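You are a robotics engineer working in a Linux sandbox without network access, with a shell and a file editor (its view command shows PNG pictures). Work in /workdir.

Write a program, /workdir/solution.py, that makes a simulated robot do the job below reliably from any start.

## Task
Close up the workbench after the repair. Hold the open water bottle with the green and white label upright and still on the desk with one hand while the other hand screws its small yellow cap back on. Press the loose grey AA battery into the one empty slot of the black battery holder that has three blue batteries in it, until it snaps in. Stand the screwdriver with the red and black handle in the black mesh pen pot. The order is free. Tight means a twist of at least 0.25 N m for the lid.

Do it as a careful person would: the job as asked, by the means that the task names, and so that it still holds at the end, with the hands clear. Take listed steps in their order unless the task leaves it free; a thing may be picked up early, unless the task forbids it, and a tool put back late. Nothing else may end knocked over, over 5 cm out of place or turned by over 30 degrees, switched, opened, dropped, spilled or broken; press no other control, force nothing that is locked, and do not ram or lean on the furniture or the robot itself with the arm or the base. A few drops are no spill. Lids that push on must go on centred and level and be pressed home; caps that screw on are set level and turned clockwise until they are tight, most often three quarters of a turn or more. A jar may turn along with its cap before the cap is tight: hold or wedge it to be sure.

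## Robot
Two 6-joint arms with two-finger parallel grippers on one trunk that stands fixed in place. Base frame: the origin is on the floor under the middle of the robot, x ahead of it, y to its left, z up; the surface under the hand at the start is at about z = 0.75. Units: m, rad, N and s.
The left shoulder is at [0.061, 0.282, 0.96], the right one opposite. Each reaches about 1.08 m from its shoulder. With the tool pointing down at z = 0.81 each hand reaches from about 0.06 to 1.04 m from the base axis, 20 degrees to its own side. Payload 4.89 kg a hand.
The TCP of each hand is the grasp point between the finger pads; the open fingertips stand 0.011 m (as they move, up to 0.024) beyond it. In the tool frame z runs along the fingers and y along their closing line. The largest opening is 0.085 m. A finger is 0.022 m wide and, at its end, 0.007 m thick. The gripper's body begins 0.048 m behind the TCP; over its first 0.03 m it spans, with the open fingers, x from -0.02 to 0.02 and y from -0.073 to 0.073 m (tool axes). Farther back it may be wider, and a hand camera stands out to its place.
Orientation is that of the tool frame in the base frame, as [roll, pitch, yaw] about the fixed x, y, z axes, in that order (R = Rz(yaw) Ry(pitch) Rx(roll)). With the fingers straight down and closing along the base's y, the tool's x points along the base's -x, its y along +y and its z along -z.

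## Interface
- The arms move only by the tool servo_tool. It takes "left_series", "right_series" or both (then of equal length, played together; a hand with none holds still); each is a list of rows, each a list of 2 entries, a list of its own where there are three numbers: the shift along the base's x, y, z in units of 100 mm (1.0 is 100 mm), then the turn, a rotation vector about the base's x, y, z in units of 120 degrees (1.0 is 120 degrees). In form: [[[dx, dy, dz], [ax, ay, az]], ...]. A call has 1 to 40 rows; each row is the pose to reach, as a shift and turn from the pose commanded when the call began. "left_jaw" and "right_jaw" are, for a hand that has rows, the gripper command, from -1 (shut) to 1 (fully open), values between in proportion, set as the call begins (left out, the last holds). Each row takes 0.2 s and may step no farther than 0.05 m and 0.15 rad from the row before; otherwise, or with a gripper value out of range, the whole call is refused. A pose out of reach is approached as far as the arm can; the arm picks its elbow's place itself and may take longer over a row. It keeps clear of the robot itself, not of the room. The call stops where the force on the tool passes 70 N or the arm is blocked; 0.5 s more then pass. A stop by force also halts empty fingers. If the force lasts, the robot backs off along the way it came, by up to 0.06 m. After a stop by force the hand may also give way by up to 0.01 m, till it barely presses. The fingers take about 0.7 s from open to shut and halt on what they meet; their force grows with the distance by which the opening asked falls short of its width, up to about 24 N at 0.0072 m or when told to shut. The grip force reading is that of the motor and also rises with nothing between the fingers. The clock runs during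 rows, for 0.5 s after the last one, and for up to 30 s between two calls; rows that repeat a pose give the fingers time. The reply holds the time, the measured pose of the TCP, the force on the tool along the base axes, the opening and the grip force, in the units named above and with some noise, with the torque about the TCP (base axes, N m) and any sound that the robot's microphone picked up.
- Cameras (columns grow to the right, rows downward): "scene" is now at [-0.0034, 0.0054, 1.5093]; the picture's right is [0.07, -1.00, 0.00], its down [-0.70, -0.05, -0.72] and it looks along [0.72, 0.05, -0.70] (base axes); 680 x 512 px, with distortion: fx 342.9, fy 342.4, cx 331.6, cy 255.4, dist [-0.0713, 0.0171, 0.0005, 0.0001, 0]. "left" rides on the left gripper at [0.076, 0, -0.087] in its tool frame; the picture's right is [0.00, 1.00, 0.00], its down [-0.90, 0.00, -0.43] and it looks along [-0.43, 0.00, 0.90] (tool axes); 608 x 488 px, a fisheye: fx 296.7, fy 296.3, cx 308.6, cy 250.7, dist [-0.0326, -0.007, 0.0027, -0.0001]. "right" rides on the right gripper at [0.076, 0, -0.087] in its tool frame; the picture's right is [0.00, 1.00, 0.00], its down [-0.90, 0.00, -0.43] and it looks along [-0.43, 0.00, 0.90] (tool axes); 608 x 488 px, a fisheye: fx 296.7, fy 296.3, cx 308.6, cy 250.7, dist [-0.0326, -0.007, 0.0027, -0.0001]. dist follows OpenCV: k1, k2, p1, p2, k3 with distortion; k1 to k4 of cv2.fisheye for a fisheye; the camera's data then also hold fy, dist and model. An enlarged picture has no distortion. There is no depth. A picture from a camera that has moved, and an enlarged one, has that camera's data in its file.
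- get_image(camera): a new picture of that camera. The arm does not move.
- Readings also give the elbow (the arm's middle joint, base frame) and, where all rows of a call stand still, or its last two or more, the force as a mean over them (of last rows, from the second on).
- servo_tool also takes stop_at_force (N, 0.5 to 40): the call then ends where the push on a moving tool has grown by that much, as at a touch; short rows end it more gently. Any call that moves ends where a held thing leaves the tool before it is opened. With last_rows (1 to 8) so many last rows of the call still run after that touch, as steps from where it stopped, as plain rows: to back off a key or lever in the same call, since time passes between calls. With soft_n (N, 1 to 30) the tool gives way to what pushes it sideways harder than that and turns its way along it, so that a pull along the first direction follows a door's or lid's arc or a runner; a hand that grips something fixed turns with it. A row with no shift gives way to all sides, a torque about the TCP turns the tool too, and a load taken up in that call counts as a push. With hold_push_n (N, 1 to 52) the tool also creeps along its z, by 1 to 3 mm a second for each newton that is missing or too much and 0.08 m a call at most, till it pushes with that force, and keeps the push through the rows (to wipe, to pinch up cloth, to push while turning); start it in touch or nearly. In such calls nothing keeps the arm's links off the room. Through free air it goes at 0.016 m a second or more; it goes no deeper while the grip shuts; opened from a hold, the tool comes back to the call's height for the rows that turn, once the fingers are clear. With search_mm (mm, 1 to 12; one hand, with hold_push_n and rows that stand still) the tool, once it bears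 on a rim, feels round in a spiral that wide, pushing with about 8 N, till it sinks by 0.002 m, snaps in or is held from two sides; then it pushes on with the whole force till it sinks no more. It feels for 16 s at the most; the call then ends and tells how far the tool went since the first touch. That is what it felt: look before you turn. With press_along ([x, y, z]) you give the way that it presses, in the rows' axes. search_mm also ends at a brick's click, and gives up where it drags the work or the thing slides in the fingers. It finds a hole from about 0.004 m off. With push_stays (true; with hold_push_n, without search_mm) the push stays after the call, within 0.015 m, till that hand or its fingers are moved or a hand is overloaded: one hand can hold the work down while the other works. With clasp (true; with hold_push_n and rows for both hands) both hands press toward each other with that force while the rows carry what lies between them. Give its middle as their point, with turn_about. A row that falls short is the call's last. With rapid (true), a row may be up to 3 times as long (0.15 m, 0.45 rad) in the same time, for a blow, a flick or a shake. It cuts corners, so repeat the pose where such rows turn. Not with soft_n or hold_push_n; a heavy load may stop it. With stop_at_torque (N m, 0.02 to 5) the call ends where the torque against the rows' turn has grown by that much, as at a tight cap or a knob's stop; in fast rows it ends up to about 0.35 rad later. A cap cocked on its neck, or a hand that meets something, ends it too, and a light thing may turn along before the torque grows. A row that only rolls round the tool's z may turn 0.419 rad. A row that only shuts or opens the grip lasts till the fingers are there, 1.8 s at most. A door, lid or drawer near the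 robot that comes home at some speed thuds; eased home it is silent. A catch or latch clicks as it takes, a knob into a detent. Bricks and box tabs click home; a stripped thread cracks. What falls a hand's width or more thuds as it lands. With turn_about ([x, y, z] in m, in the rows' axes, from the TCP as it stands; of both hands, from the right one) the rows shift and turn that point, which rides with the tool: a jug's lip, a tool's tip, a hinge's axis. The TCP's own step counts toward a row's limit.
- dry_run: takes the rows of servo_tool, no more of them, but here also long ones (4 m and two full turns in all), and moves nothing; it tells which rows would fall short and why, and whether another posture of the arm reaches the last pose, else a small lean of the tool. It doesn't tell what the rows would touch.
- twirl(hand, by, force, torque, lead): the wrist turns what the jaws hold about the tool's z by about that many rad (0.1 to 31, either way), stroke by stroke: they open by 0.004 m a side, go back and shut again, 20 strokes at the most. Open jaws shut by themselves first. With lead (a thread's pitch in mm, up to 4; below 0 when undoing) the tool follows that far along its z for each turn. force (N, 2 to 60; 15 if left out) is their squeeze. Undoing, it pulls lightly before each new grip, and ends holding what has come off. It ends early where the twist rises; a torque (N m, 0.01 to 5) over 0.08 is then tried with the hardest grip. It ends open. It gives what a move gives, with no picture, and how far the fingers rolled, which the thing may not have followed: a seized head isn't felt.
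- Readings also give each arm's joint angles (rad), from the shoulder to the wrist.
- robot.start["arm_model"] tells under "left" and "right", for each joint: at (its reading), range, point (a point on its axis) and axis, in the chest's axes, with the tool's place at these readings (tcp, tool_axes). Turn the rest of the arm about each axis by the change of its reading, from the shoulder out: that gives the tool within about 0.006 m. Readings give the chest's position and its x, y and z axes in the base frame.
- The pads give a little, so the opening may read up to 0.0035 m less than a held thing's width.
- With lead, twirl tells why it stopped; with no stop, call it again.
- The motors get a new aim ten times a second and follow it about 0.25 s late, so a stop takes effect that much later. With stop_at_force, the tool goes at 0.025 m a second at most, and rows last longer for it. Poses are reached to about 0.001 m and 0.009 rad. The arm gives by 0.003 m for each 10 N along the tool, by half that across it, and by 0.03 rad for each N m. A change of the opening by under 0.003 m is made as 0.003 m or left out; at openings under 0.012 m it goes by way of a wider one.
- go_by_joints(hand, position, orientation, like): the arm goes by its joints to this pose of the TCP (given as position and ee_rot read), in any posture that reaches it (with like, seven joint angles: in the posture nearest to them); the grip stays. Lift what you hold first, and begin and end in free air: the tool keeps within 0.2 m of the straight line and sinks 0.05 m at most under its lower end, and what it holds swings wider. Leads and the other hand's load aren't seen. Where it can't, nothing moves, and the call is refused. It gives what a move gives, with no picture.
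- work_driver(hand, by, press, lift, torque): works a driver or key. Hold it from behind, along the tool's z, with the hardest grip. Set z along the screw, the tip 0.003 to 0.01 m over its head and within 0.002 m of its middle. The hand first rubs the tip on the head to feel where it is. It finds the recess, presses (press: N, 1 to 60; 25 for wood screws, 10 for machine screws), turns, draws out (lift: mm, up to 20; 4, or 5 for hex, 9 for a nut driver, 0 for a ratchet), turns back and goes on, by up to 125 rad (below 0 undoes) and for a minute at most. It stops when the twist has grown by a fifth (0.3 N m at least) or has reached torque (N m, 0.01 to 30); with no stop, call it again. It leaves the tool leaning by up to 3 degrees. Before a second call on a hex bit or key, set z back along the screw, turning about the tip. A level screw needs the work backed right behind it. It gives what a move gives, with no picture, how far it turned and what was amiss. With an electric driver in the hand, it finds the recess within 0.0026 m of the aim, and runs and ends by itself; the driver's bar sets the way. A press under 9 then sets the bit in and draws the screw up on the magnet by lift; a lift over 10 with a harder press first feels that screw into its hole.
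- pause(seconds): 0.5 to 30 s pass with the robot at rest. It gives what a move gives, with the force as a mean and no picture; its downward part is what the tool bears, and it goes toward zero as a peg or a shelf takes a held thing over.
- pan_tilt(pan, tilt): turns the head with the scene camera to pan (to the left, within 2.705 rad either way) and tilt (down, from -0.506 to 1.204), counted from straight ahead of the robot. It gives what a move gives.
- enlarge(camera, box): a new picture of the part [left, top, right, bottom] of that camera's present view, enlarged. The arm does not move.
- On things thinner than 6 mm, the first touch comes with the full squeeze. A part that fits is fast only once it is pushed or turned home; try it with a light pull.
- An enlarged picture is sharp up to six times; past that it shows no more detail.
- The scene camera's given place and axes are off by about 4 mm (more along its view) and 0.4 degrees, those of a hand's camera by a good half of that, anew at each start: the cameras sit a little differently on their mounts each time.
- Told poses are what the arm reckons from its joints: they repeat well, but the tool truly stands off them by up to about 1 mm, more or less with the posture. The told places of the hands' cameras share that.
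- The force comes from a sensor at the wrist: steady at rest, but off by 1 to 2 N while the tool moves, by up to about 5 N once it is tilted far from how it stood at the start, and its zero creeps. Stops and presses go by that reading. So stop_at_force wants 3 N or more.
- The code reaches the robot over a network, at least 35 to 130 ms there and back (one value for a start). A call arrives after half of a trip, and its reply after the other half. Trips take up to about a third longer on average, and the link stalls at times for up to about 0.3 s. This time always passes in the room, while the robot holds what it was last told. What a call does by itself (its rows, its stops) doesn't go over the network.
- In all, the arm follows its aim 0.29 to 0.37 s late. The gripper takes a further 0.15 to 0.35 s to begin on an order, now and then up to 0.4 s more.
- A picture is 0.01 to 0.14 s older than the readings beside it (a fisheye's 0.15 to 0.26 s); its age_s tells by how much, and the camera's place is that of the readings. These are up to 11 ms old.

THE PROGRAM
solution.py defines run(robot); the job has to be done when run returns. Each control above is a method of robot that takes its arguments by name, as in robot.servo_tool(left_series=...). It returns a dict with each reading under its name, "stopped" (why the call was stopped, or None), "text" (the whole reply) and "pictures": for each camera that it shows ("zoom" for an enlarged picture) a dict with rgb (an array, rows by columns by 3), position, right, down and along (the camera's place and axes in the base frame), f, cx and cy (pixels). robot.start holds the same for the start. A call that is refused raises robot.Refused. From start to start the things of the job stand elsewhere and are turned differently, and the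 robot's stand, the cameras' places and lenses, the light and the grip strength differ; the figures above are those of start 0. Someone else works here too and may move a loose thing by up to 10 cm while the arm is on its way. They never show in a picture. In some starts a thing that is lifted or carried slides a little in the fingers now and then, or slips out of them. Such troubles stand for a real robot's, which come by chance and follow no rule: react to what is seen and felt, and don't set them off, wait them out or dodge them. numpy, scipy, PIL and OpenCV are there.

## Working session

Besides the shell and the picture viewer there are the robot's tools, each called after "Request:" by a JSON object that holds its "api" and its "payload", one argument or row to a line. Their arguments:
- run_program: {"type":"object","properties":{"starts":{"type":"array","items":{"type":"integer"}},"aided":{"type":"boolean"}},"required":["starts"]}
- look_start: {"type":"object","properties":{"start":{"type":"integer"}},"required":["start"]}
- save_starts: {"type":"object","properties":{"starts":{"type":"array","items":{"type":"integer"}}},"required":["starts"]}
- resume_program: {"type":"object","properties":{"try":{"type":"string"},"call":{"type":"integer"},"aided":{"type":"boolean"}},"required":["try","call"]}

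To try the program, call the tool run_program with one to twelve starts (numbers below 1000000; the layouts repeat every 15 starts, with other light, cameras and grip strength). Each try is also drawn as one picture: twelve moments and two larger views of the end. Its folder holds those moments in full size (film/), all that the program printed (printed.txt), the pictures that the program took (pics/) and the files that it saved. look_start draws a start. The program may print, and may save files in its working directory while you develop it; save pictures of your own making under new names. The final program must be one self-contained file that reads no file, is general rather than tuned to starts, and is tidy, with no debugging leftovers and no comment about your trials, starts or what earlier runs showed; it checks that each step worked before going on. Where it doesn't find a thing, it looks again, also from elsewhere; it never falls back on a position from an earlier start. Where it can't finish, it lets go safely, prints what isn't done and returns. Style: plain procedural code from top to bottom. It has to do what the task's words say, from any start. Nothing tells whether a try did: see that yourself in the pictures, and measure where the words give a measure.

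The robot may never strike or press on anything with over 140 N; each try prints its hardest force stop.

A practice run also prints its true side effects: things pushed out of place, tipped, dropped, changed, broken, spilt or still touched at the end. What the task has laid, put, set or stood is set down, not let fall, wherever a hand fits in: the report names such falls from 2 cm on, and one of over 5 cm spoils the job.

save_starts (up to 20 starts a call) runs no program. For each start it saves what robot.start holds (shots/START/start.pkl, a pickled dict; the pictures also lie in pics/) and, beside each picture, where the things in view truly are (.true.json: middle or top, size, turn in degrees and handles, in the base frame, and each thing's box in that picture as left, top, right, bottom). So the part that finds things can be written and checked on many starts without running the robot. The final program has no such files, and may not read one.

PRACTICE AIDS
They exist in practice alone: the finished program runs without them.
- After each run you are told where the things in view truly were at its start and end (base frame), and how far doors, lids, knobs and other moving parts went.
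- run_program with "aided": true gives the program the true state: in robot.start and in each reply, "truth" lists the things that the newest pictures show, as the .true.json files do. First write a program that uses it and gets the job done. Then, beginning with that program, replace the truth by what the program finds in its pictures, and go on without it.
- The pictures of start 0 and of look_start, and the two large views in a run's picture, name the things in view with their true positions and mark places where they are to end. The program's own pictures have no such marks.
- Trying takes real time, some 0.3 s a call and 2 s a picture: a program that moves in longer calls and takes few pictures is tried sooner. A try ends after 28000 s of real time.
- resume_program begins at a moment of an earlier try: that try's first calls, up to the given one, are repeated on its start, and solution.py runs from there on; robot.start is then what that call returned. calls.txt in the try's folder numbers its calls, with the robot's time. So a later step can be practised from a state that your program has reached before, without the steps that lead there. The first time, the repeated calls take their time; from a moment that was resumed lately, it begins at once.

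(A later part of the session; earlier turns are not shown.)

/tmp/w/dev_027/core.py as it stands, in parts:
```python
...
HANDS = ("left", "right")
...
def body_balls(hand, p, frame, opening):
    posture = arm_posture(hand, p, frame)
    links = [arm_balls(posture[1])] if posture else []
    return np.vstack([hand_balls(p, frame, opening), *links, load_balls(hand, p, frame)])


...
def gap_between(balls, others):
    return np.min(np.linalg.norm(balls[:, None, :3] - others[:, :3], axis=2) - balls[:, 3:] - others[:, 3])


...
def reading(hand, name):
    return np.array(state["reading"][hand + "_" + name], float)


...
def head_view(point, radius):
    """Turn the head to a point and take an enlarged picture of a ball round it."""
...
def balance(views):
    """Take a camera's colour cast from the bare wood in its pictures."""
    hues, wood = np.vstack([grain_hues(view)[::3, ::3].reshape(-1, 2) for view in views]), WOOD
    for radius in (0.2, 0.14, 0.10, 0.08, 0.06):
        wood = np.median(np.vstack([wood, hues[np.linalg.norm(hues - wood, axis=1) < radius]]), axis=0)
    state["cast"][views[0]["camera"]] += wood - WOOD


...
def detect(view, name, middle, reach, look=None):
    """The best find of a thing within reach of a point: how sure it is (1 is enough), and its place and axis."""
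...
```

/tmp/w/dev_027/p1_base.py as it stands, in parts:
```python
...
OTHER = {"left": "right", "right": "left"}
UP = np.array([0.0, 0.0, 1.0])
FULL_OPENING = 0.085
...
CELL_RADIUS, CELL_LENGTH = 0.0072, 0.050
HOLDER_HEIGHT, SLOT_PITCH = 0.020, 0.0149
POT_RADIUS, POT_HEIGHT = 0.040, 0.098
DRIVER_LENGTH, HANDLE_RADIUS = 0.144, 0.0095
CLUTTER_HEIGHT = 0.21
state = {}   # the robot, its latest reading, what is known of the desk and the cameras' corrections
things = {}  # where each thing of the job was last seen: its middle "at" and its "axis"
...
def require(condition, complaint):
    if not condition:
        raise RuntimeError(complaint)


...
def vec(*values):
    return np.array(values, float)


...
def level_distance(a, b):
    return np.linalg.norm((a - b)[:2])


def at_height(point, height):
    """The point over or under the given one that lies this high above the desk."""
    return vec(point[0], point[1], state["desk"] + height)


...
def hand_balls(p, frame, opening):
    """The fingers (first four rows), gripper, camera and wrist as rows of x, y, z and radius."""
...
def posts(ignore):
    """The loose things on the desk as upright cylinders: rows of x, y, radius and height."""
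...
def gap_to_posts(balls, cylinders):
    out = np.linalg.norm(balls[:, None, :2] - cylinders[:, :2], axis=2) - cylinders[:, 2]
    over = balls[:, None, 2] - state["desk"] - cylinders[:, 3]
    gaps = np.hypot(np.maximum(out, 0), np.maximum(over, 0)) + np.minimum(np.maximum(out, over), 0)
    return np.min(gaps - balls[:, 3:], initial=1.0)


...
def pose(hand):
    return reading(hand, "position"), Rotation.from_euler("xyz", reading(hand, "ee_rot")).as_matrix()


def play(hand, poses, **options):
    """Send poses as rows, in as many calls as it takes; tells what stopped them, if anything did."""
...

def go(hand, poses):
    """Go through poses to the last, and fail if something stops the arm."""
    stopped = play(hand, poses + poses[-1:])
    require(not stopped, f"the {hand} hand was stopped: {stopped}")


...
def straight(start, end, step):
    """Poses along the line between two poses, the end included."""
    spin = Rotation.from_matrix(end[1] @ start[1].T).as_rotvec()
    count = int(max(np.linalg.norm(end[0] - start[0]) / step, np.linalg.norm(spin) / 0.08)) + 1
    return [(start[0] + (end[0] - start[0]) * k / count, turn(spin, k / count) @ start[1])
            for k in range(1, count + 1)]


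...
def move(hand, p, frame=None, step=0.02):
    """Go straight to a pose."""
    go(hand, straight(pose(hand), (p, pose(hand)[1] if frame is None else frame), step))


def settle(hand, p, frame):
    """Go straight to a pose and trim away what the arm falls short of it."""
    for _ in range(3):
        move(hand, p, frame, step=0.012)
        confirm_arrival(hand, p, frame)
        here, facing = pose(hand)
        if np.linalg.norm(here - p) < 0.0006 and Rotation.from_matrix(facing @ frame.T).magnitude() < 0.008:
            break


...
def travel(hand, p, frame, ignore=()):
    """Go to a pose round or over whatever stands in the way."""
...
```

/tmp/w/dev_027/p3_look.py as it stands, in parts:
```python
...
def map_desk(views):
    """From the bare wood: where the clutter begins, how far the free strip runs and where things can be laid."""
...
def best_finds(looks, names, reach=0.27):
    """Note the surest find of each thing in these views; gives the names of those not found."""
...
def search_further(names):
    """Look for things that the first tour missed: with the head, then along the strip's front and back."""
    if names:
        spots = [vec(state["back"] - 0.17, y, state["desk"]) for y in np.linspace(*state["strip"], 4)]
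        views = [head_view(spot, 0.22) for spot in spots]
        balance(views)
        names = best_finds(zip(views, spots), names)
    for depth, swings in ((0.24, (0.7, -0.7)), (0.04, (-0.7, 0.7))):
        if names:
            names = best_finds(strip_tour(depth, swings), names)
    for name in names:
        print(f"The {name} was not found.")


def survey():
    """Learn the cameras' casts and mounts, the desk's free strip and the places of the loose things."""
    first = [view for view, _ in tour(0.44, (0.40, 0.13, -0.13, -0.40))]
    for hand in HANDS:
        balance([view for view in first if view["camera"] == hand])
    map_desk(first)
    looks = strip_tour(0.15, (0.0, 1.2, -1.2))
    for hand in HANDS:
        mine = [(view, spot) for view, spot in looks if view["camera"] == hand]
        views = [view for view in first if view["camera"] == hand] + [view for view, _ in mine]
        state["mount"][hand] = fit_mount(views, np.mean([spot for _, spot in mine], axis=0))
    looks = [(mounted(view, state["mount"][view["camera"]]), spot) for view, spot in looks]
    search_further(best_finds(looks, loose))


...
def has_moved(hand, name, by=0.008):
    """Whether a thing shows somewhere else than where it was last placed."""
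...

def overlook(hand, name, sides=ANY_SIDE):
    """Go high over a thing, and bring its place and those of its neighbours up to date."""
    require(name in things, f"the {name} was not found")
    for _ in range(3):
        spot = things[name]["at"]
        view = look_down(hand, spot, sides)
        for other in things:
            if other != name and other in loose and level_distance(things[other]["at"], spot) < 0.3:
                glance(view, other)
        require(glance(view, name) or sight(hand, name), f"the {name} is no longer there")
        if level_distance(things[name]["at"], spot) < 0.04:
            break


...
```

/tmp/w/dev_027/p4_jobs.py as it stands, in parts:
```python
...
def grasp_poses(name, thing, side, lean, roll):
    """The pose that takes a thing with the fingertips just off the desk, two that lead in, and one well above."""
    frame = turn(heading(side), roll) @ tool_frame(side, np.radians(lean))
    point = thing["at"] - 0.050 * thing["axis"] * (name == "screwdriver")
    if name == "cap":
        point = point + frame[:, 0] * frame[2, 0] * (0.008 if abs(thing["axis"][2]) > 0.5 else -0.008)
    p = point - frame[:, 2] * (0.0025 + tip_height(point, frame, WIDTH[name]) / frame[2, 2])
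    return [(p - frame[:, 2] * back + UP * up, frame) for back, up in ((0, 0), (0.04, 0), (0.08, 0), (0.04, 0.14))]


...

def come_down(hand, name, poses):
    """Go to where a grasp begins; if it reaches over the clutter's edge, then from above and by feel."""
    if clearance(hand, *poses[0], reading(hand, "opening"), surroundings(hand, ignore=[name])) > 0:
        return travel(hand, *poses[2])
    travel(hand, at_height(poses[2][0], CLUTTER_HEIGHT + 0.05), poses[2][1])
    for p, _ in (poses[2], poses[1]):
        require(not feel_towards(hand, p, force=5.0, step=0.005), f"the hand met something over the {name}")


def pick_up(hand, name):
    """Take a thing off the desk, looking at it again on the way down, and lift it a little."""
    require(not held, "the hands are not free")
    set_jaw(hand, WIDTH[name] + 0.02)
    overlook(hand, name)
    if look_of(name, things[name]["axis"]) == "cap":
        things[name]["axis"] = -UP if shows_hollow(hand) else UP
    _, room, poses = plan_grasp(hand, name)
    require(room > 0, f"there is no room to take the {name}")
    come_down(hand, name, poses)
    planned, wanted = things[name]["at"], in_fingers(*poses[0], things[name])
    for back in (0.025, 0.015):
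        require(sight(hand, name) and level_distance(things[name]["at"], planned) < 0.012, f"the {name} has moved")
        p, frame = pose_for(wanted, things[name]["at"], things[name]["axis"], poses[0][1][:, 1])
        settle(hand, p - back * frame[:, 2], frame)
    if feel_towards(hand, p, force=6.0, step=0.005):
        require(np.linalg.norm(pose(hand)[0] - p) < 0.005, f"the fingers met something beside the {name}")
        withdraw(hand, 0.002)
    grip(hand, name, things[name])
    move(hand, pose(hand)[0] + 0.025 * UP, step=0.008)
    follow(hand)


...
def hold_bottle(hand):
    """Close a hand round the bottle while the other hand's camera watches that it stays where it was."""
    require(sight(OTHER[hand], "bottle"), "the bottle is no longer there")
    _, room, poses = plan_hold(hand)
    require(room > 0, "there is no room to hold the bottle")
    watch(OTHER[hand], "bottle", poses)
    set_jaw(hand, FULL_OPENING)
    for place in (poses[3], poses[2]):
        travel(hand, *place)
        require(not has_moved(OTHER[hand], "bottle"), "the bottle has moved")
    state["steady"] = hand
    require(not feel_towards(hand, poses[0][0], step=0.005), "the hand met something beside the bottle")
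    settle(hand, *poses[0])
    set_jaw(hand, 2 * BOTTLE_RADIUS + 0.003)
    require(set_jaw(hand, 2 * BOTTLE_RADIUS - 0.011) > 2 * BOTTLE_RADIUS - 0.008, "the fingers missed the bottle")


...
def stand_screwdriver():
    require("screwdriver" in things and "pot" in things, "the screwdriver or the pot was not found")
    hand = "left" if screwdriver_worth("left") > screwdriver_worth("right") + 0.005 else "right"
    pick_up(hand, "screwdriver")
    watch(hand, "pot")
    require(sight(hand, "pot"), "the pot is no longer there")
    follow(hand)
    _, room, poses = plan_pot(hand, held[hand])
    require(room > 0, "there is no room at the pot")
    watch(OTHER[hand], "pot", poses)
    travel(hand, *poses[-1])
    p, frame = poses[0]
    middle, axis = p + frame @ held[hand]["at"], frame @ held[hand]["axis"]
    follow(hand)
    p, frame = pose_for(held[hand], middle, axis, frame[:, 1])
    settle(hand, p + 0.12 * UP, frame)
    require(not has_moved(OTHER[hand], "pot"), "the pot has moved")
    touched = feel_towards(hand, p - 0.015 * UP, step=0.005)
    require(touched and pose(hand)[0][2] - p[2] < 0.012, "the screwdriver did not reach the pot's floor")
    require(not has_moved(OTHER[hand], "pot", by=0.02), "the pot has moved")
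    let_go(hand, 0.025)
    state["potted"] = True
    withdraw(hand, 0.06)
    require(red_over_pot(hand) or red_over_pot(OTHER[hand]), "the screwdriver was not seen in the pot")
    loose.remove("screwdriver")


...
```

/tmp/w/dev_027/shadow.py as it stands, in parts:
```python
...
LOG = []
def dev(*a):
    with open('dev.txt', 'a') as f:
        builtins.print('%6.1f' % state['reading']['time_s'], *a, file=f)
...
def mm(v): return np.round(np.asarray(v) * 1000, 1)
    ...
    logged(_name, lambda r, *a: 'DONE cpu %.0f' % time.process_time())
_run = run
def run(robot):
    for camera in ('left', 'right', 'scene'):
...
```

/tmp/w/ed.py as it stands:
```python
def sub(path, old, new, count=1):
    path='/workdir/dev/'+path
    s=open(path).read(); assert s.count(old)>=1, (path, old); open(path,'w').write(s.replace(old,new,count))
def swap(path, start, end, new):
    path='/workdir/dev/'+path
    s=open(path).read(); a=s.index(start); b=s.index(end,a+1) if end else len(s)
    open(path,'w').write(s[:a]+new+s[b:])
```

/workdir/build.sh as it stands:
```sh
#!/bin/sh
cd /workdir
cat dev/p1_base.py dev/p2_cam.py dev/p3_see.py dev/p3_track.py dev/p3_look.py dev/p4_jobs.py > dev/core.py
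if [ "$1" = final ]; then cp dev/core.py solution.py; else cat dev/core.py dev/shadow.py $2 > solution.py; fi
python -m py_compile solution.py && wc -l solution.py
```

```bash
cd /workdir && python - <<'E'
import sys; sys.path.insert(0,'/tmp/w')
from ed import *
sub('p1_base.py','HOLDER_HEIGHT, SLOT_PITCH = 0.020, 0.0149\n','')
sub('p1_base.py','''def go(hand, poses):
    """Go through poses to the last, and fail if something stops the arm."""
    stopped = play(hand, poses + poses[-1:])''','''def go(hand, poses, **options):
    """Go through poses to the last, and fail if something stops the arm."""
    stopped = play(hand, poses + poses[-1:], **options)''')
sub('p1_base.py','''    """Go straight to a pose and trim away what the arm falls short of it."""
    for _ in range(3):
        move(hand, p, frame, step=0.012)
''','''    """Go straight to a pose, gently, and trim away what the arm falls short of it; fail at a touch."""
    for _ in range(3):
        go(hand, straight(pose(hand), (p, frame), 0.012), stop_at_force=6.0)
''')
sub('p3_look.py','''def overlook(hand''','''def check_neighbours(hand, place, names):
    """Fail if the head sees that one of these tall things, which stood near a pose of the hand, has been moved."""
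    for name in names:
        if gap_to_posts(hand_balls(*place, FULL_OPENING), posts(set(things) - {name})) < 0.1:
            at = things[name]["at"]
            sure, thing = detect(head_view(at, 0.16), name, at, 0.12)
            require(sure < 1 or level_distance(thing["at"], at) < 0.025, f"the {name} has moved")


def come_down(hand, place, neighbours):
    """Lower the hand to a pose stage by stage, making sure that its tall neighbours have not come into the way."""
    for stage in straight(pose(hand), place, 0.06):
        check_neighbours(hand, place, neighbours)
        settle(hand, *stage)
    check_neighbours(hand, place, neighbours)


def overlook(hand''')
sub('p3_look.py','''    map_desk(first)
''','''    map_desk(first)
    balance([head_view(vec(state["back"] - 0.17, 0.0, state["desk"]), 0.22)])
''')
sub('p3_look.py','''        views = [head_view(spot, 0.22) for spot in spots]
        balance(views)
        names = best_finds(zip(views, spots), names)
''','''        names = best_finds([(head_view(spot, 0.22), spot) for spot in spots], names)
''')
sub('p4_jobs.py','''    """The pose that takes a thing with the fingertips just off the desk, two that lead in, and one well above."""''',
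'''    """The pose that takes a thing with the fingertips just off the desk, and three that lead in from above."""''')
sub('p4_jobs.py','''    return [(p - frame[:, 2] * back + UP * up, frame) for back, up in ((0, 0), (0.04, 0), (0.08, 0), (0.04, 0.14))]
''','''    near = p - 0.04 * frame[:, 2]
    return [(p, frame), (near, frame), (near + 0.1 * UP, frame), (at_height(near, CLUTTER_HEIGHT + 0.05), frame)]
''')
swap('p4_jobs.py','def come_down(hand, name, poses)','def pick_up','')
sub('p4_jobs.py','''    come_down(hand, name, poses)
''','''    travel(hand, *poses[-1])
    come_down(hand, poses[1], ["bottle", "pot"])
''')
sub('p4_jobs.py','''    for place in (poses[3], poses[2]):
        travel(hand, *place)
        require(not has_moved(OTHER[hand], "bottle"), "the bottle has moved")
''','''    travel(hand, *poses[3])
    require(not has_moved(OTHER[hand], "bottle"), "the bottle has moved")
    come_down(hand, poses[2], ["pot"])
    require(not has_moved(OTHER[hand], "bottle"), "the bottle has moved")
''')
sub('p4_jobs.py','''    require(not has_moved(OTHER[hand], "pot"), "the pot has moved")
''','''    require(not has_moved(OTHER[hand], "pot"), "the pot has moved")
    check_neighbours(hand, (p, frame), ["bottle"])
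''')
E
grep -n "HOLDER_HEIGHT\|SLOT_PITCH" dev/*.py | head; ./build.sh && /tmp/w/simall.sh 0 210
```

```text
dev/core.py:22:HOLDER_HEIGHT, SLOT_PITCH = 0.020, 0.0149
1607 solution.py
209
60 L0 FAIL 4s EVENT slip cap [ 0.613 -0.014] [-0. -0. -1.] | C: the cap slipped out <cap_bottle>set_cap_on>follow. | C: there is no room to take the cap <cap_bottle>take_cap>pick_up. | Not done: C.
     32 S: the screwdriver slipped out 
     31 B: the battery slipped out 
     26 C: the cap slipped out 
      3 S: there is no room at the pot 
      1 C: there is no room to take the cap 
      1 B: the battery is no longer there 
```

```bash
cd /workdir && python - <<'E'
import sys; sys.path.insert(0,'/tmp/w')
from ed import *
sub('shadow.py','_run = run\n','''_check = check_neighbours
def check_neighbours(hand, place, names):
    before = len(LOG)
    try:
        _check(hand, place, names)
    finally:
        for e in LOG[before:]:
            f = e['finds'][0]; name = f['name']; at = things[name]['at']
            arms = np.vstack([body_balls(h, *pose(h), reading(h, 'opening')) for h in HANDS])
            gaps = [gap_between(np.c_[np.linspace(e['view']['eye'], at_height(at, z), 60), np.zeros(60)], arms) for z in ((0.09, 0.2) if name == 'bottle' else (0.0, 0.1))]
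            e['gaps'] = gaps; e['believed'] = at
            dev('HEAD v%d' % e['n'], name, 'sure %.2f' % f['sure'], 'off', mm(level_distance(f['at'], at)), 'gaps', mm(gaps))
_run = run
''')
E
./build.sh
```

```text
1619 solution.py
```

Request:
{"api": "run_program", "payload": {
  "starts": [120,121,122,124,126,127,129,130,131,132],
  "aided": true
}}

```text
start 120: the program ran to its end; ended at 511 s after 242 calls; force stops 0; side effects: none; picture: runs/029_start120/film.png
truly, at the start (base frame, m): water bottle middle [0.572, 0.132, 0.856], turned -77.0 degrees; cross-head screwdriver middle [0.52, -0.352, 0.759], turned 107.0 degrees; pen pot middle [0.589, -0.075, 0.799], turned -18.0 degrees; lid middle [0.51, -0.01, 0.756], turned -90.0 degrees; target box middle [0.783, -0.12, 0.851], turned -90.0 degrees; test button middle [0.716, -0.335, 0.771], slid to -0.0 (shut 0.0, open 0.002); 9 volt adapter middle [0.722, 0.045, 0.776], turned -90.0 degrees; battery tester middle [0.725, -0.335, 0.767], turned -90.0 degrees; near flywheel middle [0.726, 0.574, 0.9], turned to -0.0 degrees (shut 0.0, open 360.0); jumper wire middle [0.715, 0.491, 0.83]; jumper wire middle [0.707, 0.507, 0.833]
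truly, at the end (base frame, m): water bottle middle [0.572, 0.132, 0.856], turned -77.0 degrees; cross-head screwdriver middle [0.593, -0.074, 0.815], turned 39.0 degrees; pen pot middle [0.589, -0.075, 0.799], turned -18.0 degrees; near flywheel middle [0.726, 0.574, 0.9], turned to -0.0 degrees (shut 0.0, open 360.0); lid middle [0.572, 0.132, 0.96], turned 92.0 degrees; jumper wire middle [0.707, 0.507, 0.833]; jumper wire middle [0.715, 0.491, 0.83]; launcher turret middle [0.778, 0.683, 0.974], turned to 0.0 degrees (shut 0.0, open 30.0)
truly, parts that move: test button slides from 0 (shut) to 2 (open) mm: -0 at the start, -0 to -0 on the way, -0 at the end; near flywheel turns from 0 (shut) to 360 (open) degrees: -0 at the start, -0 to -0 on the way, -0 at the end; launcher turret turns from 0 (shut) to 30 (open) degrees: 0 at the start, 0 to 0 on the way, 0 at the end; tester needle turns from 0 (shut) to 84 (open) degrees: 0 at the start, 0 to 0 on the way, 0 at the end; far flywheel turns from 0 (shut) to 360 (open) degrees: -0 at the start, -0 to -0 on the way, -0 at the end; tape measure hook slides from 0 (shut) to 58 (open) mm: -0 at the start, -0 to -0 on the way, -0 at the end

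start 121: the program ran to its end; ended at 547 s after 257 calls; force stops 0; side effects: none; picture: runs/029_start121/film.png
truly, at the start (base frame, m): water bottle middle [0.483, -0.114, 0.856], turned -25.0 degrees; spare holder's second slot middle [0.822, 0.273, 0.76], turned 122.0 degrees; cross-head screwdriver middle [0.39, -0.416, 0.759], turned 85.0 degrees; pen pot middle [0.493, -0.257, 0.799], turned 94.0 degrees; jumper wire middle [0.615, 0.391, 0.83]; jumper wire middle [0.607, 0.407, 0.833]; near flywheel middle [0.625, 0.474, 0.9], turned to -0.0 degrees (shut 0.0, open 360.0); hot glue stick middle [0.668, 0.212, 0.763], turned -16.0 degrees; hot glue stick middle [0.671, 0.223, 0.763], turned -16.0 degrees; hot glue stick middle [0.674, 0.235, 0.763], turned -16.0 degrees; adapter cord middle [0.555, 0.134, 0.752]; jumper wire middle [0.646, 0.29, 0.762]; opened glue stick pack middle [0.675, 0.249, 0.76], turned -106.0 degrees; jumper wire middle [0.602, 0.308, 0.755]; AA battery middle [0.47, 0.13, 0.757], turned -90.0 degrees; barrel plug middle [0.581, 0.341, 0.758], turned -178.0 degrees
truly, at the end (base frame, m): water bottle middle [0.483, -0.114, 0.856], turned -25.0 degrees; spare holder's second slot middle [0.821, 0.273, 0.76], turned 122.0 degrees; cross-head screwdriver middle [0.494, -0.253, 0.815], turned 90.0 degrees; pen pot middle [0.493, -0.257, 0.799], turned 94.0 degrees; near flywheel middle [0.625, 0.474, 0.9], turned to -0.0 degrees (shut 0.0, open 360.0); launcher turret middle [0.678, 0.583, 0.974], turned to 0.0 degrees (shut 0.0, open 30.0); jumper wire middle [0.607, 0.407, 0.833]; jumper wire middle [0.615, 0.391, 0.83]; far flywheel middle [0.73, 0.475, 0.902], turned to -0.0 degrees (shut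 0.0, open 360.0); jumper wire middle [0.629, 0.448, 0.81]; lid middle [0.483, -0.114, 0.96], turned 32.0 degrees; jumper wire middle [0.592, 0.4, 0.776]; jumper wire middle [0.579, 0.515, 0.766]; jumper wire middle [0.584, 0.401, 0.763]; jumper wire middle [0.523, 0.527, 0.746]; jumper wire middle [0.586, 0.431, 0.758]
truly, parts that move: near flywheel turns from 0 (shut) to 360 (open) degrees: -0 at the start, -0 to -0 on the way, -0 at the end; launcher turret turns from 0 (shut) to 30 (open) degrees: 0 at the start, 0 to 0 on the way, 0 at the end; far flywheel turns from 0 (shut) to 360 (open) degrees: -0 at the start, -0 to -0 on the way, -0 at the end; test button slides from 0 (shut) to 2 (open) mm: -0 at the start, -0 to -0 on the way, -0 at the end; tester needle turns from 0 (shut) to 84 (open) degrees: 0 at the start, 0 to 0 on the way, 0 at the end; tape measure lock slides from 0 (shut) to 8 (open) mm: 0 at the start, 0 to 0 on the way, 0 at the end; tape measure hook slides from 0 (shut) to 58 (open) mm: -0 at the start, -0 to -0 on the way, -0 at the end

start 122: the program ran to its end; ended at 505 s after 224 calls; force stops 0; side effects: none; picture: runs/029_start122/film.png
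truly, at the start (base frame, m): water bottle middle [0.578, -0.053, 0.856], turned -10.0 degrees; spare holder's second slot middle [0.922, 0.372, 0.76], turned 122.0 degrees; cross-head screwdriver middle [0.487, -0.337, 0.759], turned -113.0 degrees; pen pot middle [0.608, -0.229, 0.799], turned 9.0 degrees; test button middle [0.716, -0.335, 0.771], slid to -0.0 (shut 0.0, open 0.002); target box middle [0.783, -0.12, 0.851], turned -90.0 degrees; battery tester middle [0.725, -0.335, 0.767], turned -90.0 degrees; rechargeable AA battery middle [0.71, -0.43, 0.761], turned 0.0 degrees; rechargeable AA battery middle [0.71, -0.45, 0.761], turned 0.0 degrees; AA battery middle [0.71, -0.47, 0.761], turned 0.0 degrees; jumper wire middle [0.715, 0.491, 0.83]; AA battery middle [0.71, -0.49, 0.761], turned 0.0 degrees; battery tray middle [0.71, -0.48, 0.76], turned -90.0 degrees; near flywheel middle [0.726, 0.574, 0.9], turned to -0.0 degrees (shut 0.0, open 360.0); jumper wire middle [0.707, 0.507, 0.833]; AA battery middle [0.57, 0.23, 0.757], turned -90.0 degrees
truly, at the end (base frame, m): water bottle middle [0.578, -0.053, 0.856], turned -11.0 degrees; spare holder's second slot middle [0.922, 0.372, 0.76], turned 122.0 degrees; cross-head screwdriver middle [0.612, -0.225, 0.816], turned 82.0 degrees; pen pot middle [0.608, -0.229, 0.799], turned 9.0 degrees; near flywheel middle [0.726, 0.574, 0.9], turned to -0.0 degrees (shut 0.0, open 360.0); jumper wire middle [0.707, 0.507, 0.833]; jumper wire middle [0.715, 0.491, 0.83]; launcher turret middle [0.778, 0.683, 0.974], turned to 0.0 degrees (shut 0.0, open 30.0)
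truly, parts that move: test button slides from 0 (shut) to 2 (open) mm: -0 at the start, -0 to -0 on the way, -0 at the end; near flywheel turns from 0 (shut) to 360 (open) degrees: -0 at the start, -0 to -0 on the way, -0 at the end; launcher turret turns from 0 (shut) to 30 (open) degrees: 0 at the start, 0 to 0 on the way, 0 at the end; tester needle turns from 0 (shut) to 84 (open) degrees: 0 at the start, 0 to 0 on the way, 0 at the end; far flywheel turns from 0 (shut) to 360 (open) degrees: -0 at the start, -0 to -0 on the way, -0 at the end; tape measure lock slides from 0 (shut) to 8 (open) mm: 0 at the start, 0 to 0 on the way, 0 at the end; tape measure hook slides from 0 (shut) to 58 (open) mm: -0 at the start, -0 to -0 on the way, -0 at the end

start 124: the program ran to its end; ended at 534 s after 230 calls; force stops 0; side effects: none; picture: runs/029_start124/film.png
truly, at the start (base frame, m): water bottle middle [0.3, 0.112, 0.856], turned 91.0 degrees; spare holder's second slot middle [0.772, 0.323, 0.76], turned 122.0 degrees; cross-head screwdriver middle [0.289, -0.295, 0.759], turned 99.0 degrees; pen pot middle [0.396, -0.411, 0.799], turned 100.0 degrees; target box middle [0.633, -0.17, 0.851], turned -90.0 degrees; hot glue stick middle [0.618, 0.262, 0.763], turned -16.0 degrees; hot glue stick middle [0.621, 0.273, 0.763], turned -16.0 degrees; hot glue stick middle [0.624, 0.285, 0.763], turned -16.0 degrees; jumper wire middle [0.565, 0.441, 0.83]; opened glue stick pack middle [0.625, 0.299, 0.76], turned -106.0 degrees; jumper wire middle [0.557, 0.457, 0.833]; jumper wire middle [0.596, 0.34, 0.762]; near flywheel middle [0.575, 0.524, 0.9], turned to -0.0 degrees (shut 0.0, open 360.0); glue gun middle [0.675,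 0.095, 0.771], turned -78.0 degrees; far flywheel middle [0.68, 0.525, 0.902], turned to -0.0 degrees (shut 0.0, open 360.0); servo lead middle [0.75, 0.271, 0.768]
truly, at the end (base frame, m): water bottle middle [0.298, 0.112, 0.856], turned 89.0 degrees; spare holder's second slot middle [0.772, 0.323, 0.76], turned 122.0 degrees; cross-head screwdriver middle [0.395, -0.407, 0.816], turned 91.0 degrees; pen pot middle [0.396, -0.411, 0.799], turned 100.0 degrees; near flywheel middle [0.575, 0.524, 0.9], turned to -0.0 degrees (shut 0.0, open 360.0); launcher turret middle [0.628, 0.633, 0.974], turned to 0.0 degrees (shut 0.0, open 30.0); jumper wire middle [0.557, 0.457, 0.833]; jumper wire middle [0.565, 0.441, 0.83]; far flywheel middle [0.68, 0.525, 0.902], turned to -0.0 degrees (shut 0.0, open 360.0); jumper wire middle [0.579, 0.498, 0.81]; jumper wire middle [0.542, 0.45, 0.776]; jumper wire middle [0.534, 0.451, 0.763]; usb plug middle [0.553, 0.441, 0.767], turned -90.0 degrees; jumper wire middle [0.536, 0.481, 0.758]; test button middle [0.566, -0.385, 0.771], slid to -0.0 (shut 0.0, open 0.002); rechargeable AA battery middle [0.56, -0.48, 0.761], turned 0.0 degrees
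truly, parts that move: near flywheel turns from 0 (shut) to 360 (open) degrees: -0 at the start, -0 to -0 on the way, -0 at the end; far flywheel turns from 0 (shut) to 360 (open) degrees: -0 at the start, -0 to -0 on the way, -0 at the end; launcher turret turns from 0 (shut) to 30 (open) degrees: 0 at the start, 0 to 0 on the way, 0 at the end; test button slides from 0 (shut) to 2 (open) mm: -0 at the start, -0 to -0 on the way, -0 at the end; tester needle turns from 0 (shut) to 84 (open) degrees: 0 at the start, 0 to 0 on the way, 0 at the end; tape measure hook slides from 0 (shut) to 58 (open) mm: -0 at the start, -0 to -0 on the way, -0 at the end; tape measure lock slides from 0 (shut) to 8 (open) mm: 0 at the start, 0 to 0 on the way, 0 at the end

start 126: the program ran to its end; ended at 617 s after 267 calls; force stops 0; side effects: none; picture: runs/029_start126/film.png
truly, at the start (base frame, m): water bottle middle [0.353, 0.085, 0.856], turned 97.0 degrees; spare holder's second slot middle [0.772, 0.323, 0.76], turned 122.0 degrees; cross-head screwdriver middle [0.421, -0.171, 0.759], turned -171.0 degrees; pen pot middle [0.375, -0.273, 0.799], turned 139.0 degrees; far flywheel middle [0.68, 0.525, 0.902], turned to -0.0 degrees (shut 0.0, open 360.0); near flywheel middle [0.575, 0.524, 0.9], turned to -0.0 degrees (shut 0.0, open 360.0); jumper wire middle [0.565, 0.441, 0.83]; jumper wire middle [0.557, 0.457, 0.833]; launcher turret middle [0.628, 0.633, 0.974], turned to 0.0 degrees (shut 0.0, open 30.0); sensor lead middle [0.636, 0.414, 0.78]; sensor lead middle [0.634, 0.414, 0.78]; sensor lead middle [0.632, 0.414, 0.78]; sensor lead middle [0.629, 0.414, 0.779]; jumper wire middle [0.579, 0.498, 0.81]; target box middle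 [0.633, -0.17, 0.851], turned -90.0 degrees; jumper wire middle [0.596, 0.34, 0.762]
truly, at the end (base frame, m): water bottle middle [0.353, 0.084, 0.856], turned 98.0 degrees; spare holder's second slot middle [0.772, 0.322, 0.76], turned 122.0 degrees; cross-head screwdriver middle [0.379, -0.272, 0.815], turned -8.0 degrees; pen pot middle [0.375, -0.273, 0.799], turned 140.0 degrees; near flywheel middle [0.575, 0.524, 0.9], turned to -0.0 degrees (shut 0.0, open 360.0); launcher turret middle [0.628, 0.633, 0.974], turned to 0.0 degrees (shut 0.0, open 30.0); jumper wire middle [0.557, 0.457, 0.833]; jumper wire middle [0.565, 0.441, 0.83]; far flywheel middle [0.68, 0.525, 0.902], turned to -0.0 degrees (shut 0.0, open 360.0); jumper wire middle [0.579, 0.498, 0.81]; jumper wire middle [0.542, 0.45, 0.776]; jumper wire middle [0.534, 0.451, 0.763]; usb plug middle [0.553, 0.441, 0.767], turned -90.0 degrees; jumper wire middle [0.536, 0.481, 0.758]; test button middle [0.566, -0.385, 0.771], slid to -0.0 (shut 0.0, open 0.002); rechargeable AA battery middle [0.56, -0.48, 0.761], turned 0.0 degrees
truly, parts that move: far flywheel turns from 0 (shut) to 360 (open) degrees: -0 at the start, -0 to -0 on the way, -0 at the end; near flywheel turns from 0 (shut) to 360 (open) degrees: -0 at the start, -0 to -0 on the way, -0 at the end; launcher turret turns from 0 (shut) to 30 (open) degrees: 0 at the start, 0 to 0 on the way, 0 at the end; test button slides from 0 (shut) to 2 (open) mm: -0 at the start, -0 to -0 on the way, -0 at the end; tape measure hook slides from 0 (shut) to 58 (open) mm: -0 at the start, -0 to -0 on the way, -0 at the end; tape measure lock slides from 0 (shut) to 8 (open) mm: 0 at the start, 0 to 0 on the way, 0 at the end; tester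 needle turns from 0 (shut) to 84 (open) degrees: 0 at the start, 0 to 0 on the way, 0 at the end
448 Could not yet stand the screwdriver in the pot: the right hand fell short.

start 127: the program ran to its end; ended at 624 s after 275 calls; force stops 0; side effects: none; picture: runs/029_start127/film.png
truly, at the start (base frame, m): water bottle middle [0.297, 0.179, 0.856], turned 107.0 degrees; spare holder's second slot middle [0.722, 0.322, 0.76], turned 122.0 degrees; cross-head screwdriver middle [0.28, -0.195, 0.759], turned 0.0 degrees; pen pot middle [0.369, -0.453, 0.799], turned 145.0 degrees; target box middle [0.583, -0.17, 0.851], turned -90.0 degrees; near flywheel middle [0.526, 0.524, 0.9], turned to -0.0 degrees (shut 0.0, open 360.0); jumper wire middle [0.515, 0.441, 0.83]; jumper wire middle [0.507, 0.457, 0.833]; far flywheel middle [0.631, 0.524, 0.902], turned to -0.0 degrees (shut 0.0, open 360.0); 9 volt adapter middle [0.522, -0.005, 0.776], turned -90.0 degrees; launcher turret middle [0.578, 0.633, 0.974], turned to 0.0 degrees (shut 0.0, open 30.0); jumper wire middle [0.546, 0.339, 0.762]; craft stick middle [0.742, -0.2, 0.757], turned -89.0 degrees; hot glue stick middle [0.568, 0.261, 0.763], turned -16.0 degrees; hot glue stick middle [0.571, 0.273, 0.763], turned -16.0 degrees; hot glue stick middle [0.574, 0.285, 0.763], turned -16.0 degrees
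truly, at the end (base frame, m): water bottle middle [0.296, 0.179, 0.856], turned 106.0 degrees; spare holder's second slot middle [0.722, 0.322, 0.76], turned 122.0 degrees; cross-head screwdriver middle [0.371, -0.449, 0.816], turned 42.0 degrees; pen pot middle [0.369, -0.453, 0.799], turned 145.0 degrees; near flywheel middle [0.526, 0.524, 0.9], turned to -0.0 degrees (shut 0.0, open 360.0); launcher turret middle [0.578, 0.633, 0.974], turned to 0.0 degrees (shut 0.0, open 30.0); far flywheel middle [0.631, 0.524, 0.902], turned to -0.0 degrees (shut 0.0, open 360.0); jumper wire middle [0.507, 0.457, 0.833]; jumper wire middle [0.515, 0.441, 0.83]; jumper wire middle [0.529, 0.498, 0.81]; lid middle [0.296, 0.179, 0.96], turned 30.0 degrees; jumper wire middle [0.492, 0.45, 0.776]; usb plug middle [0.503, 0.441, 0.767], turned -90.0 degrees; jumper wire middle [0.484, 0.451, 0.763]; test button middle [0.516, -0.385, 0.771], slid to -0.0 (shut 0.0, open 0.002); jumper wire middle [0.486, 0.481, 0.758]
truly, parts that move: near flywheel turns from 0 (shut) to 360 (open) degrees: -0 at the start, -0 to -0 on the way, -0 at the end; far flywheel turns from 0 (shut) to 360 (open) degrees: -0 at the start, -0 to -0 on the way, -0 at the end; launcher turret turns from 0 (shut) to 30 (open) degrees: 0 at the start, 0 to 0 on the way, 0 at the end; test button slides from 0 (shut) to 2 (open) mm: -0 at the start, -0 to -0 on the way, -0 at the end; tape measure hook slides from 0 (shut) to 58 (open) mm: -0 at the start, -0 to -0 on the way, -0 at the end; tape measure lock slides from 0 (shut) to 8 (open) mm: 0 at the start, 0 to 0 on the way, 0 at the end; tester needle turns from 0 (shut) to 84 (open) degrees: 0 at the start, 0 to 0 on the way, 0 at the end

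start 129: the program ran to its end; ended at 547 s after 254 calls; force stops 0; side effects: none; picture: runs/029_start129/film.png
truly, at the start (base frame, m): water bottle middle [0.268, 0.252, 0.856], turned -155.0 degrees; spare holder's second slot middle [0.722, 0.322, 0.76], turned 122.0 degrees; cross-head screwdriver middle [0.289, -0.17, 0.759], turned 48.0 degrees; pen pot middle [0.34, -0.497, 0.799], turned 169.0 degrees; target box middle [0.583, -0.17, 0.851], turned -90.0 degrees; near flywheel middle [0.526, 0.524, 0.9], turned to -0.0 degrees (shut 0.0, open 360.0); far flywheel middle [0.631, 0.524, 0.902], turned to -0.0 degrees (shut 0.0, open 360.0); launcher turret middle [0.578, 0.633, 0.974], turned to 0.0 degrees (shut 0.0, open 30.0); jumper wire middle [0.515, 0.441, 0.83]; jumper wire middle [0.507, 0.457, 0.833]; 9 volt adapter middle [0.522, -0.005, 0.776], turned -90.0 degrees; craft stick middle [0.742, -0.2, 0.757], turned -89.0 degrees; test button middle [0.516, -0.385, 0.771], slid to -0.0 (shut 0.0, open 0.002); craft stick middle [0.764, -0.204, 0.757], turned -88.0 degrees; battery tester middle [0.525, -0.385, 0.767], turned -90.0 degrees; craft stick tray middle [0.775, -0.2, 0.759], turned -90.0 degrees
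truly, at the end (base frame, m): water bottle middle [0.268, 0.252, 0.856], turned -155.0 degrees; spare holder's second slot middle [0.722, 0.322, 0.76], turned 122.0 degrees; cross-head screwdriver middle [0.342, -0.494, 0.816], turned 47.0 degrees; pen pot middle [0.34, -0.497, 0.799], turned 169.0 degrees; near flywheel middle [0.526, 0.524, 0.9], turned to -0.0 degrees (shut 0.0, open 360.0); launcher turret middle [0.578, 0.633, 0.974], turned to 0.0 degrees (shut 0.0, open 30.0); far flywheel middle [0.631, 0.524, 0.902], turned to -0.0 degrees (shut 0.0, open 360.0); jumper wire middle [0.507, 0.457, 0.833]; lid middle [0.268, 0.252, 0.96], turned 52.0 degrees; jumper wire middle [0.515, 0.441, 0.83]; jumper wire middle [0.529, 0.498, 0.81]; jumper wire middle [0.492, 0.45, 0.776]; usb plug middle [0.503, 0.441, 0.767], turned -90.0 degrees; jumper wire middle [0.484, 0.451, 0.763]; test button middle [0.516, -0.385, 0.771], slid to -0.0 (shut 0.0, open 0.002); jumper wire middle [0.486, 0.481, 0.758]
truly, parts that move: near flywheel turns from 0 (shut) to 360 (open) degrees: -0 at the start, -0 to -0 on the way, -0 at the end; far flywheel turns from 0 (shut) to 360 (open) degrees: -0 at the start, -0 to -0 on the way, -0 at the end; launcher turret turns from 0 (shut) to 30 (open) degrees: 0 at the start, 0 to 0 on the way, 0 at the end; test button slides from 0 (shut) to 2 (open) mm: -0 at the start, -0 to -0 on the way, -0 at the end; tester needle turns from 0 (shut) to 84 (open) degrees: 0 at the start, 0 to 0 on the way, 0 at the end; tape measure hook slides from 0 (shut) to 58 (open) mm: -0 at the start, -0 to -0 on the way, -0 at the end; tape measure lock slides from 0 (shut) to 8 (open) mm: 0 at the start, 0 to 0 on the way, 0 at the end

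start 130: the program ran to its end; ended at 514 s after 236 calls; force stops 0; side effects: none; picture: runs/029_start130/film.png
truly, at the start (base frame, m): water bottle middle [0.456, 0.016, 0.856], turned -28.0 degrees; spare holder's second slot middle [0.822, 0.322, 0.76], turned 122.0 degrees; cross-head screwdriver middle [0.497, -0.344, 0.759], turned -119.0 degrees; pen pot middle [0.504, -0.142, 0.799], turned 4.0 degrees; jumper wire middle [0.615, 0.441, 0.83]; jumper wire middle [0.607, 0.457, 0.833]; near flywheel middle [0.626, 0.524, 0.9], turned to -0.0 degrees (shut 0.0, open 360.0); AA battery middle [0.47, 0.18, 0.757], turned -90.0 degrees; adapter cord middle [0.555, 0.184, 0.752]; barrel plug middle [0.582, 0.39, 0.758], turned -178.0 degrees; jumper wire middle [0.646, 0.339, 0.762]; hot glue stick middle [0.668, 0.261, 0.763], turned -16.0 degrees; hot glue stick middle [0.671, 0.273, 0.763], turned -16.0 degrees; hot glue stick middle [0.674, 0.285, 0.763], turned -16.0 degrees; target box middle [0.683, -0.17, 0.851], turned -90.0 degrees; jumper wire middle [0.592, 0.45, 0.776]
truly, at the end (base frame, m): water bottle middle [0.455, 0.014, 0.856], turned -29.0 degrees; spare holder's second slot middle [0.822, 0.322, 0.76], turned 122.0 degrees; cross-head screwdriver middle [0.509, -0.139, 0.816], turned 79.0 degrees; pen pot middle [0.504, -0.142, 0.799], turned 4.0 degrees; near flywheel middle [0.626, 0.524, 0.9], turned to -0.0 degrees (shut 0.0, open 360.0); launcher turret middle [0.678, 0.633, 0.974], turned to 0.0 degrees (shut 0.0, open 30.0); jumper wire middle [0.607, 0.457, 0.833]; jumper wire middle [0.615, 0.441, 0.83]; far flywheel middle [0.731, 0.524, 0.902], turned to -0.0 degrees (shut 0.0, open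 360.0); jumper wire middle [0.629, 0.498, 0.81]; jumper wire middle [0.592, 0.45, 0.776]; jumper wire middle [0.584, 0.451, 0.763]; usb plug middle [0.603, 0.441, 0.767], turned -90.0 degrees; jumper wire middle [0.586, 0.481, 0.758]; jumper wire middle [0.579, 0.565, 0.766]; barrel plug middle [0.582, 0.39, 0.758], turned -178.0 degrees
truly, parts that move: near flywheel turns from 0 (shut) to 360 (open) degrees: -0 at the start, -0 to -0 on the way, -0 at the end; launcher turret turns from 0 (shut) to 30 (open) degrees: 0 at the start, 0 to 0 on the way, 0 at the end; far flywheel turns from 0 (shut) to 360 (open) degrees: -0 at the start, -0 to -0 on the way, -0 at the end; test button slides from 0 (shut) to 2 (open) mm: -0 at the start, -0 to -0 on the way, -0 at the end; tester needle turns from 0 (shut) to 84 (open) degrees: 0 at the start, 0 to 0 on the way, 0 at the end; tape measure hook slides from 0 (shut) to 58 (open) mm: -0 at the start, -0 to -0 on the way, -0 at the end; tape measure lock slides from 0 (shut) to 8 (open) mm: 0 at the start, 0 to 0 on the way, 0 at the end

start 131: the program ran to its end; ended at 515 s after 236 calls; force stops 0; side effects: none; picture: runs/029_start131/film.png
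truly, at the start (base frame, m): water bottle middle [0.441, -0.094, 0.856], turned 85.0 degrees; cross-head screwdriver middle [0.433, -0.322, 0.759], turned -45.0 degrees; pen pot middle [0.59, -0.309, 0.799], turned -33.0 degrees; AA battery middle [0.57, 0.23, 0.757], turned -90.0 degrees; target box middle [0.783, -0.12, 0.851], turned -90.0 degrees; test button middle [0.716, -0.335, 0.771], slid to -0.0 (shut 0.0, open 0.002); adapter cord middle [0.655, 0.234, 0.752]; lid middle [0.51, -0.01, 0.756], turned -90.0 degrees; battery tester middle [0.725, -0.335, 0.767], turned -90.0 degrees
truly, at the end (base frame, m): water bottle middle [0.441, -0.095, 0.856], turned 85.0 degrees; cross-head screwdriver middle [0.593, -0.306, 0.816], turned 86.0 degrees; pen pot middle [0.59, -0.309, 0.799], turned -33.0 degrees; near flywheel middle [0.726, 0.574, 0.9], turned to -0.0 degrees (shut 0.0, open 360.0); lid middle [0.441, -0.095, 0.96], turned 32.0 degrees; jumper wire middle [0.707, 0.507, 0.833]; jumper wire middle [0.715, 0.491, 0.83]; launcher turret middle [0.778, 0.683, 0.974], turned to 0.0 degrees (shut 0.0, open 30.0)
truly, parts that move: test button slides from 0 (shut) to 2 (open) mm: -0 at the start, -0 to -0 on the way, -0 at the end; near flywheel turns from 0 (shut) to 360 (open) degrees: -0 at the start, -0 to -0 on the way, -0 at the end; launcher turret turns from 0 (shut) to 30 (open) degrees: 0 at the start, 0 to 0 on the way, 0 at the end; tester needle turns from 0 (shut) to 84 (open) degrees: 0 at the start, 0 to 0 on the way, 0 at the end; far flywheel turns from 0 (shut) to 360 (open) degrees: -0 at the start, -0 to -0 on the way, -0 at the end; tape measure hook slides from 0 (shut) to 58 (open) mm: -0 at the start, -0 to -0 on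 the way, -0 at the end

start 132: the program ran to its end; ended at 619 s after 280 calls; force stops 0; side effects: none; picture: runs/029_start132/film.png
truly, at the start (base frame, m): water bottle middle [0.615, -0.047, 0.856], turned -159.0 degrees; cross-head screwdriver middle [0.425, -0.315, 0.759], turned -76.0 degrees; pen pot middle [0.612, -0.175, 0.799], turned -97.0 degrees; AA battery middle [0.57, 0.23, 0.757], turned -90.0 degrees; adapter cord middle [0.655, 0.234, 0.752]; jumper wire middle [0.715, 0.491, 0.83]; jumper wire middle [0.707, 0.507, 0.833]; barrel plug middle [0.682, 0.44, 0.758], turned -178.0 degrees; near flywheel middle [0.726, 0.574, 0.9], turned to -0.0 degrees (shut 0.0, open 360.0); hot glue stick middle [0.768, 0.311, 0.763], turned -16.0 degrees; lid middle [0.51, -0.01, 0.756], turned -90.0 degrees; hot glue stick middle [0.771, 0.323, 0.763], turned -16.0 degrees
truly, at the end (base frame, m): water bottle middle [0.615, -0.047, 0.856], turned -158.0 degrees; spare holder's second slot middle [0.922, 0.372, 0.76], turned 122.0 degrees; cross-head screwdriver middle [0.614, -0.172, 0.815], turned 79.0 degrees; pen pot middle [0.612, -0.175, 0.799], turned -97.0 degrees; near flywheel middle [0.726, 0.574, 0.9], turned to -0.0 degrees (shut 0.0, open 360.0); jumper wire middle [0.707, 0.507, 0.833]; jumper wire middle [0.715, 0.491, 0.83]; launcher turret middle [0.778, 0.683, 0.974], turned to 0.0 degrees (shut 0.0, open 30.0)
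truly, parts that move: near flywheel turns from 0 (shut) to 360 (open) degrees: -0 at the start, -0 to -0 on the way, -0 at the end; launcher turret turns from 0 (shut) to 30 (open) degrees: 0 at the start, 0 to 0 on the way, 0 at the end; test button slides from 0 (shut) to 2 (open) mm: -0 at the start, -0 to -0 on the way, -0 at the end; tester needle turns from 0 (shut) to 84 (open) degrees: 0 at the start, 0 to 0 on the way, 0 at the end; far flywheel turns from 0 (shut) to 360 (open) degrees: -0 at the start, -0 to -0 on the way, -0 at the end; tape measure hook slides from 0 (shut) to 58 (open) mm: -0 at the start, -0 to -0 on the way, -0 at the end
352 Could not yet fit the battery: the left hand was stopped: stopped in row 5 (left hand): the held thing left the tool; the commanded pose is now the measured one.
```

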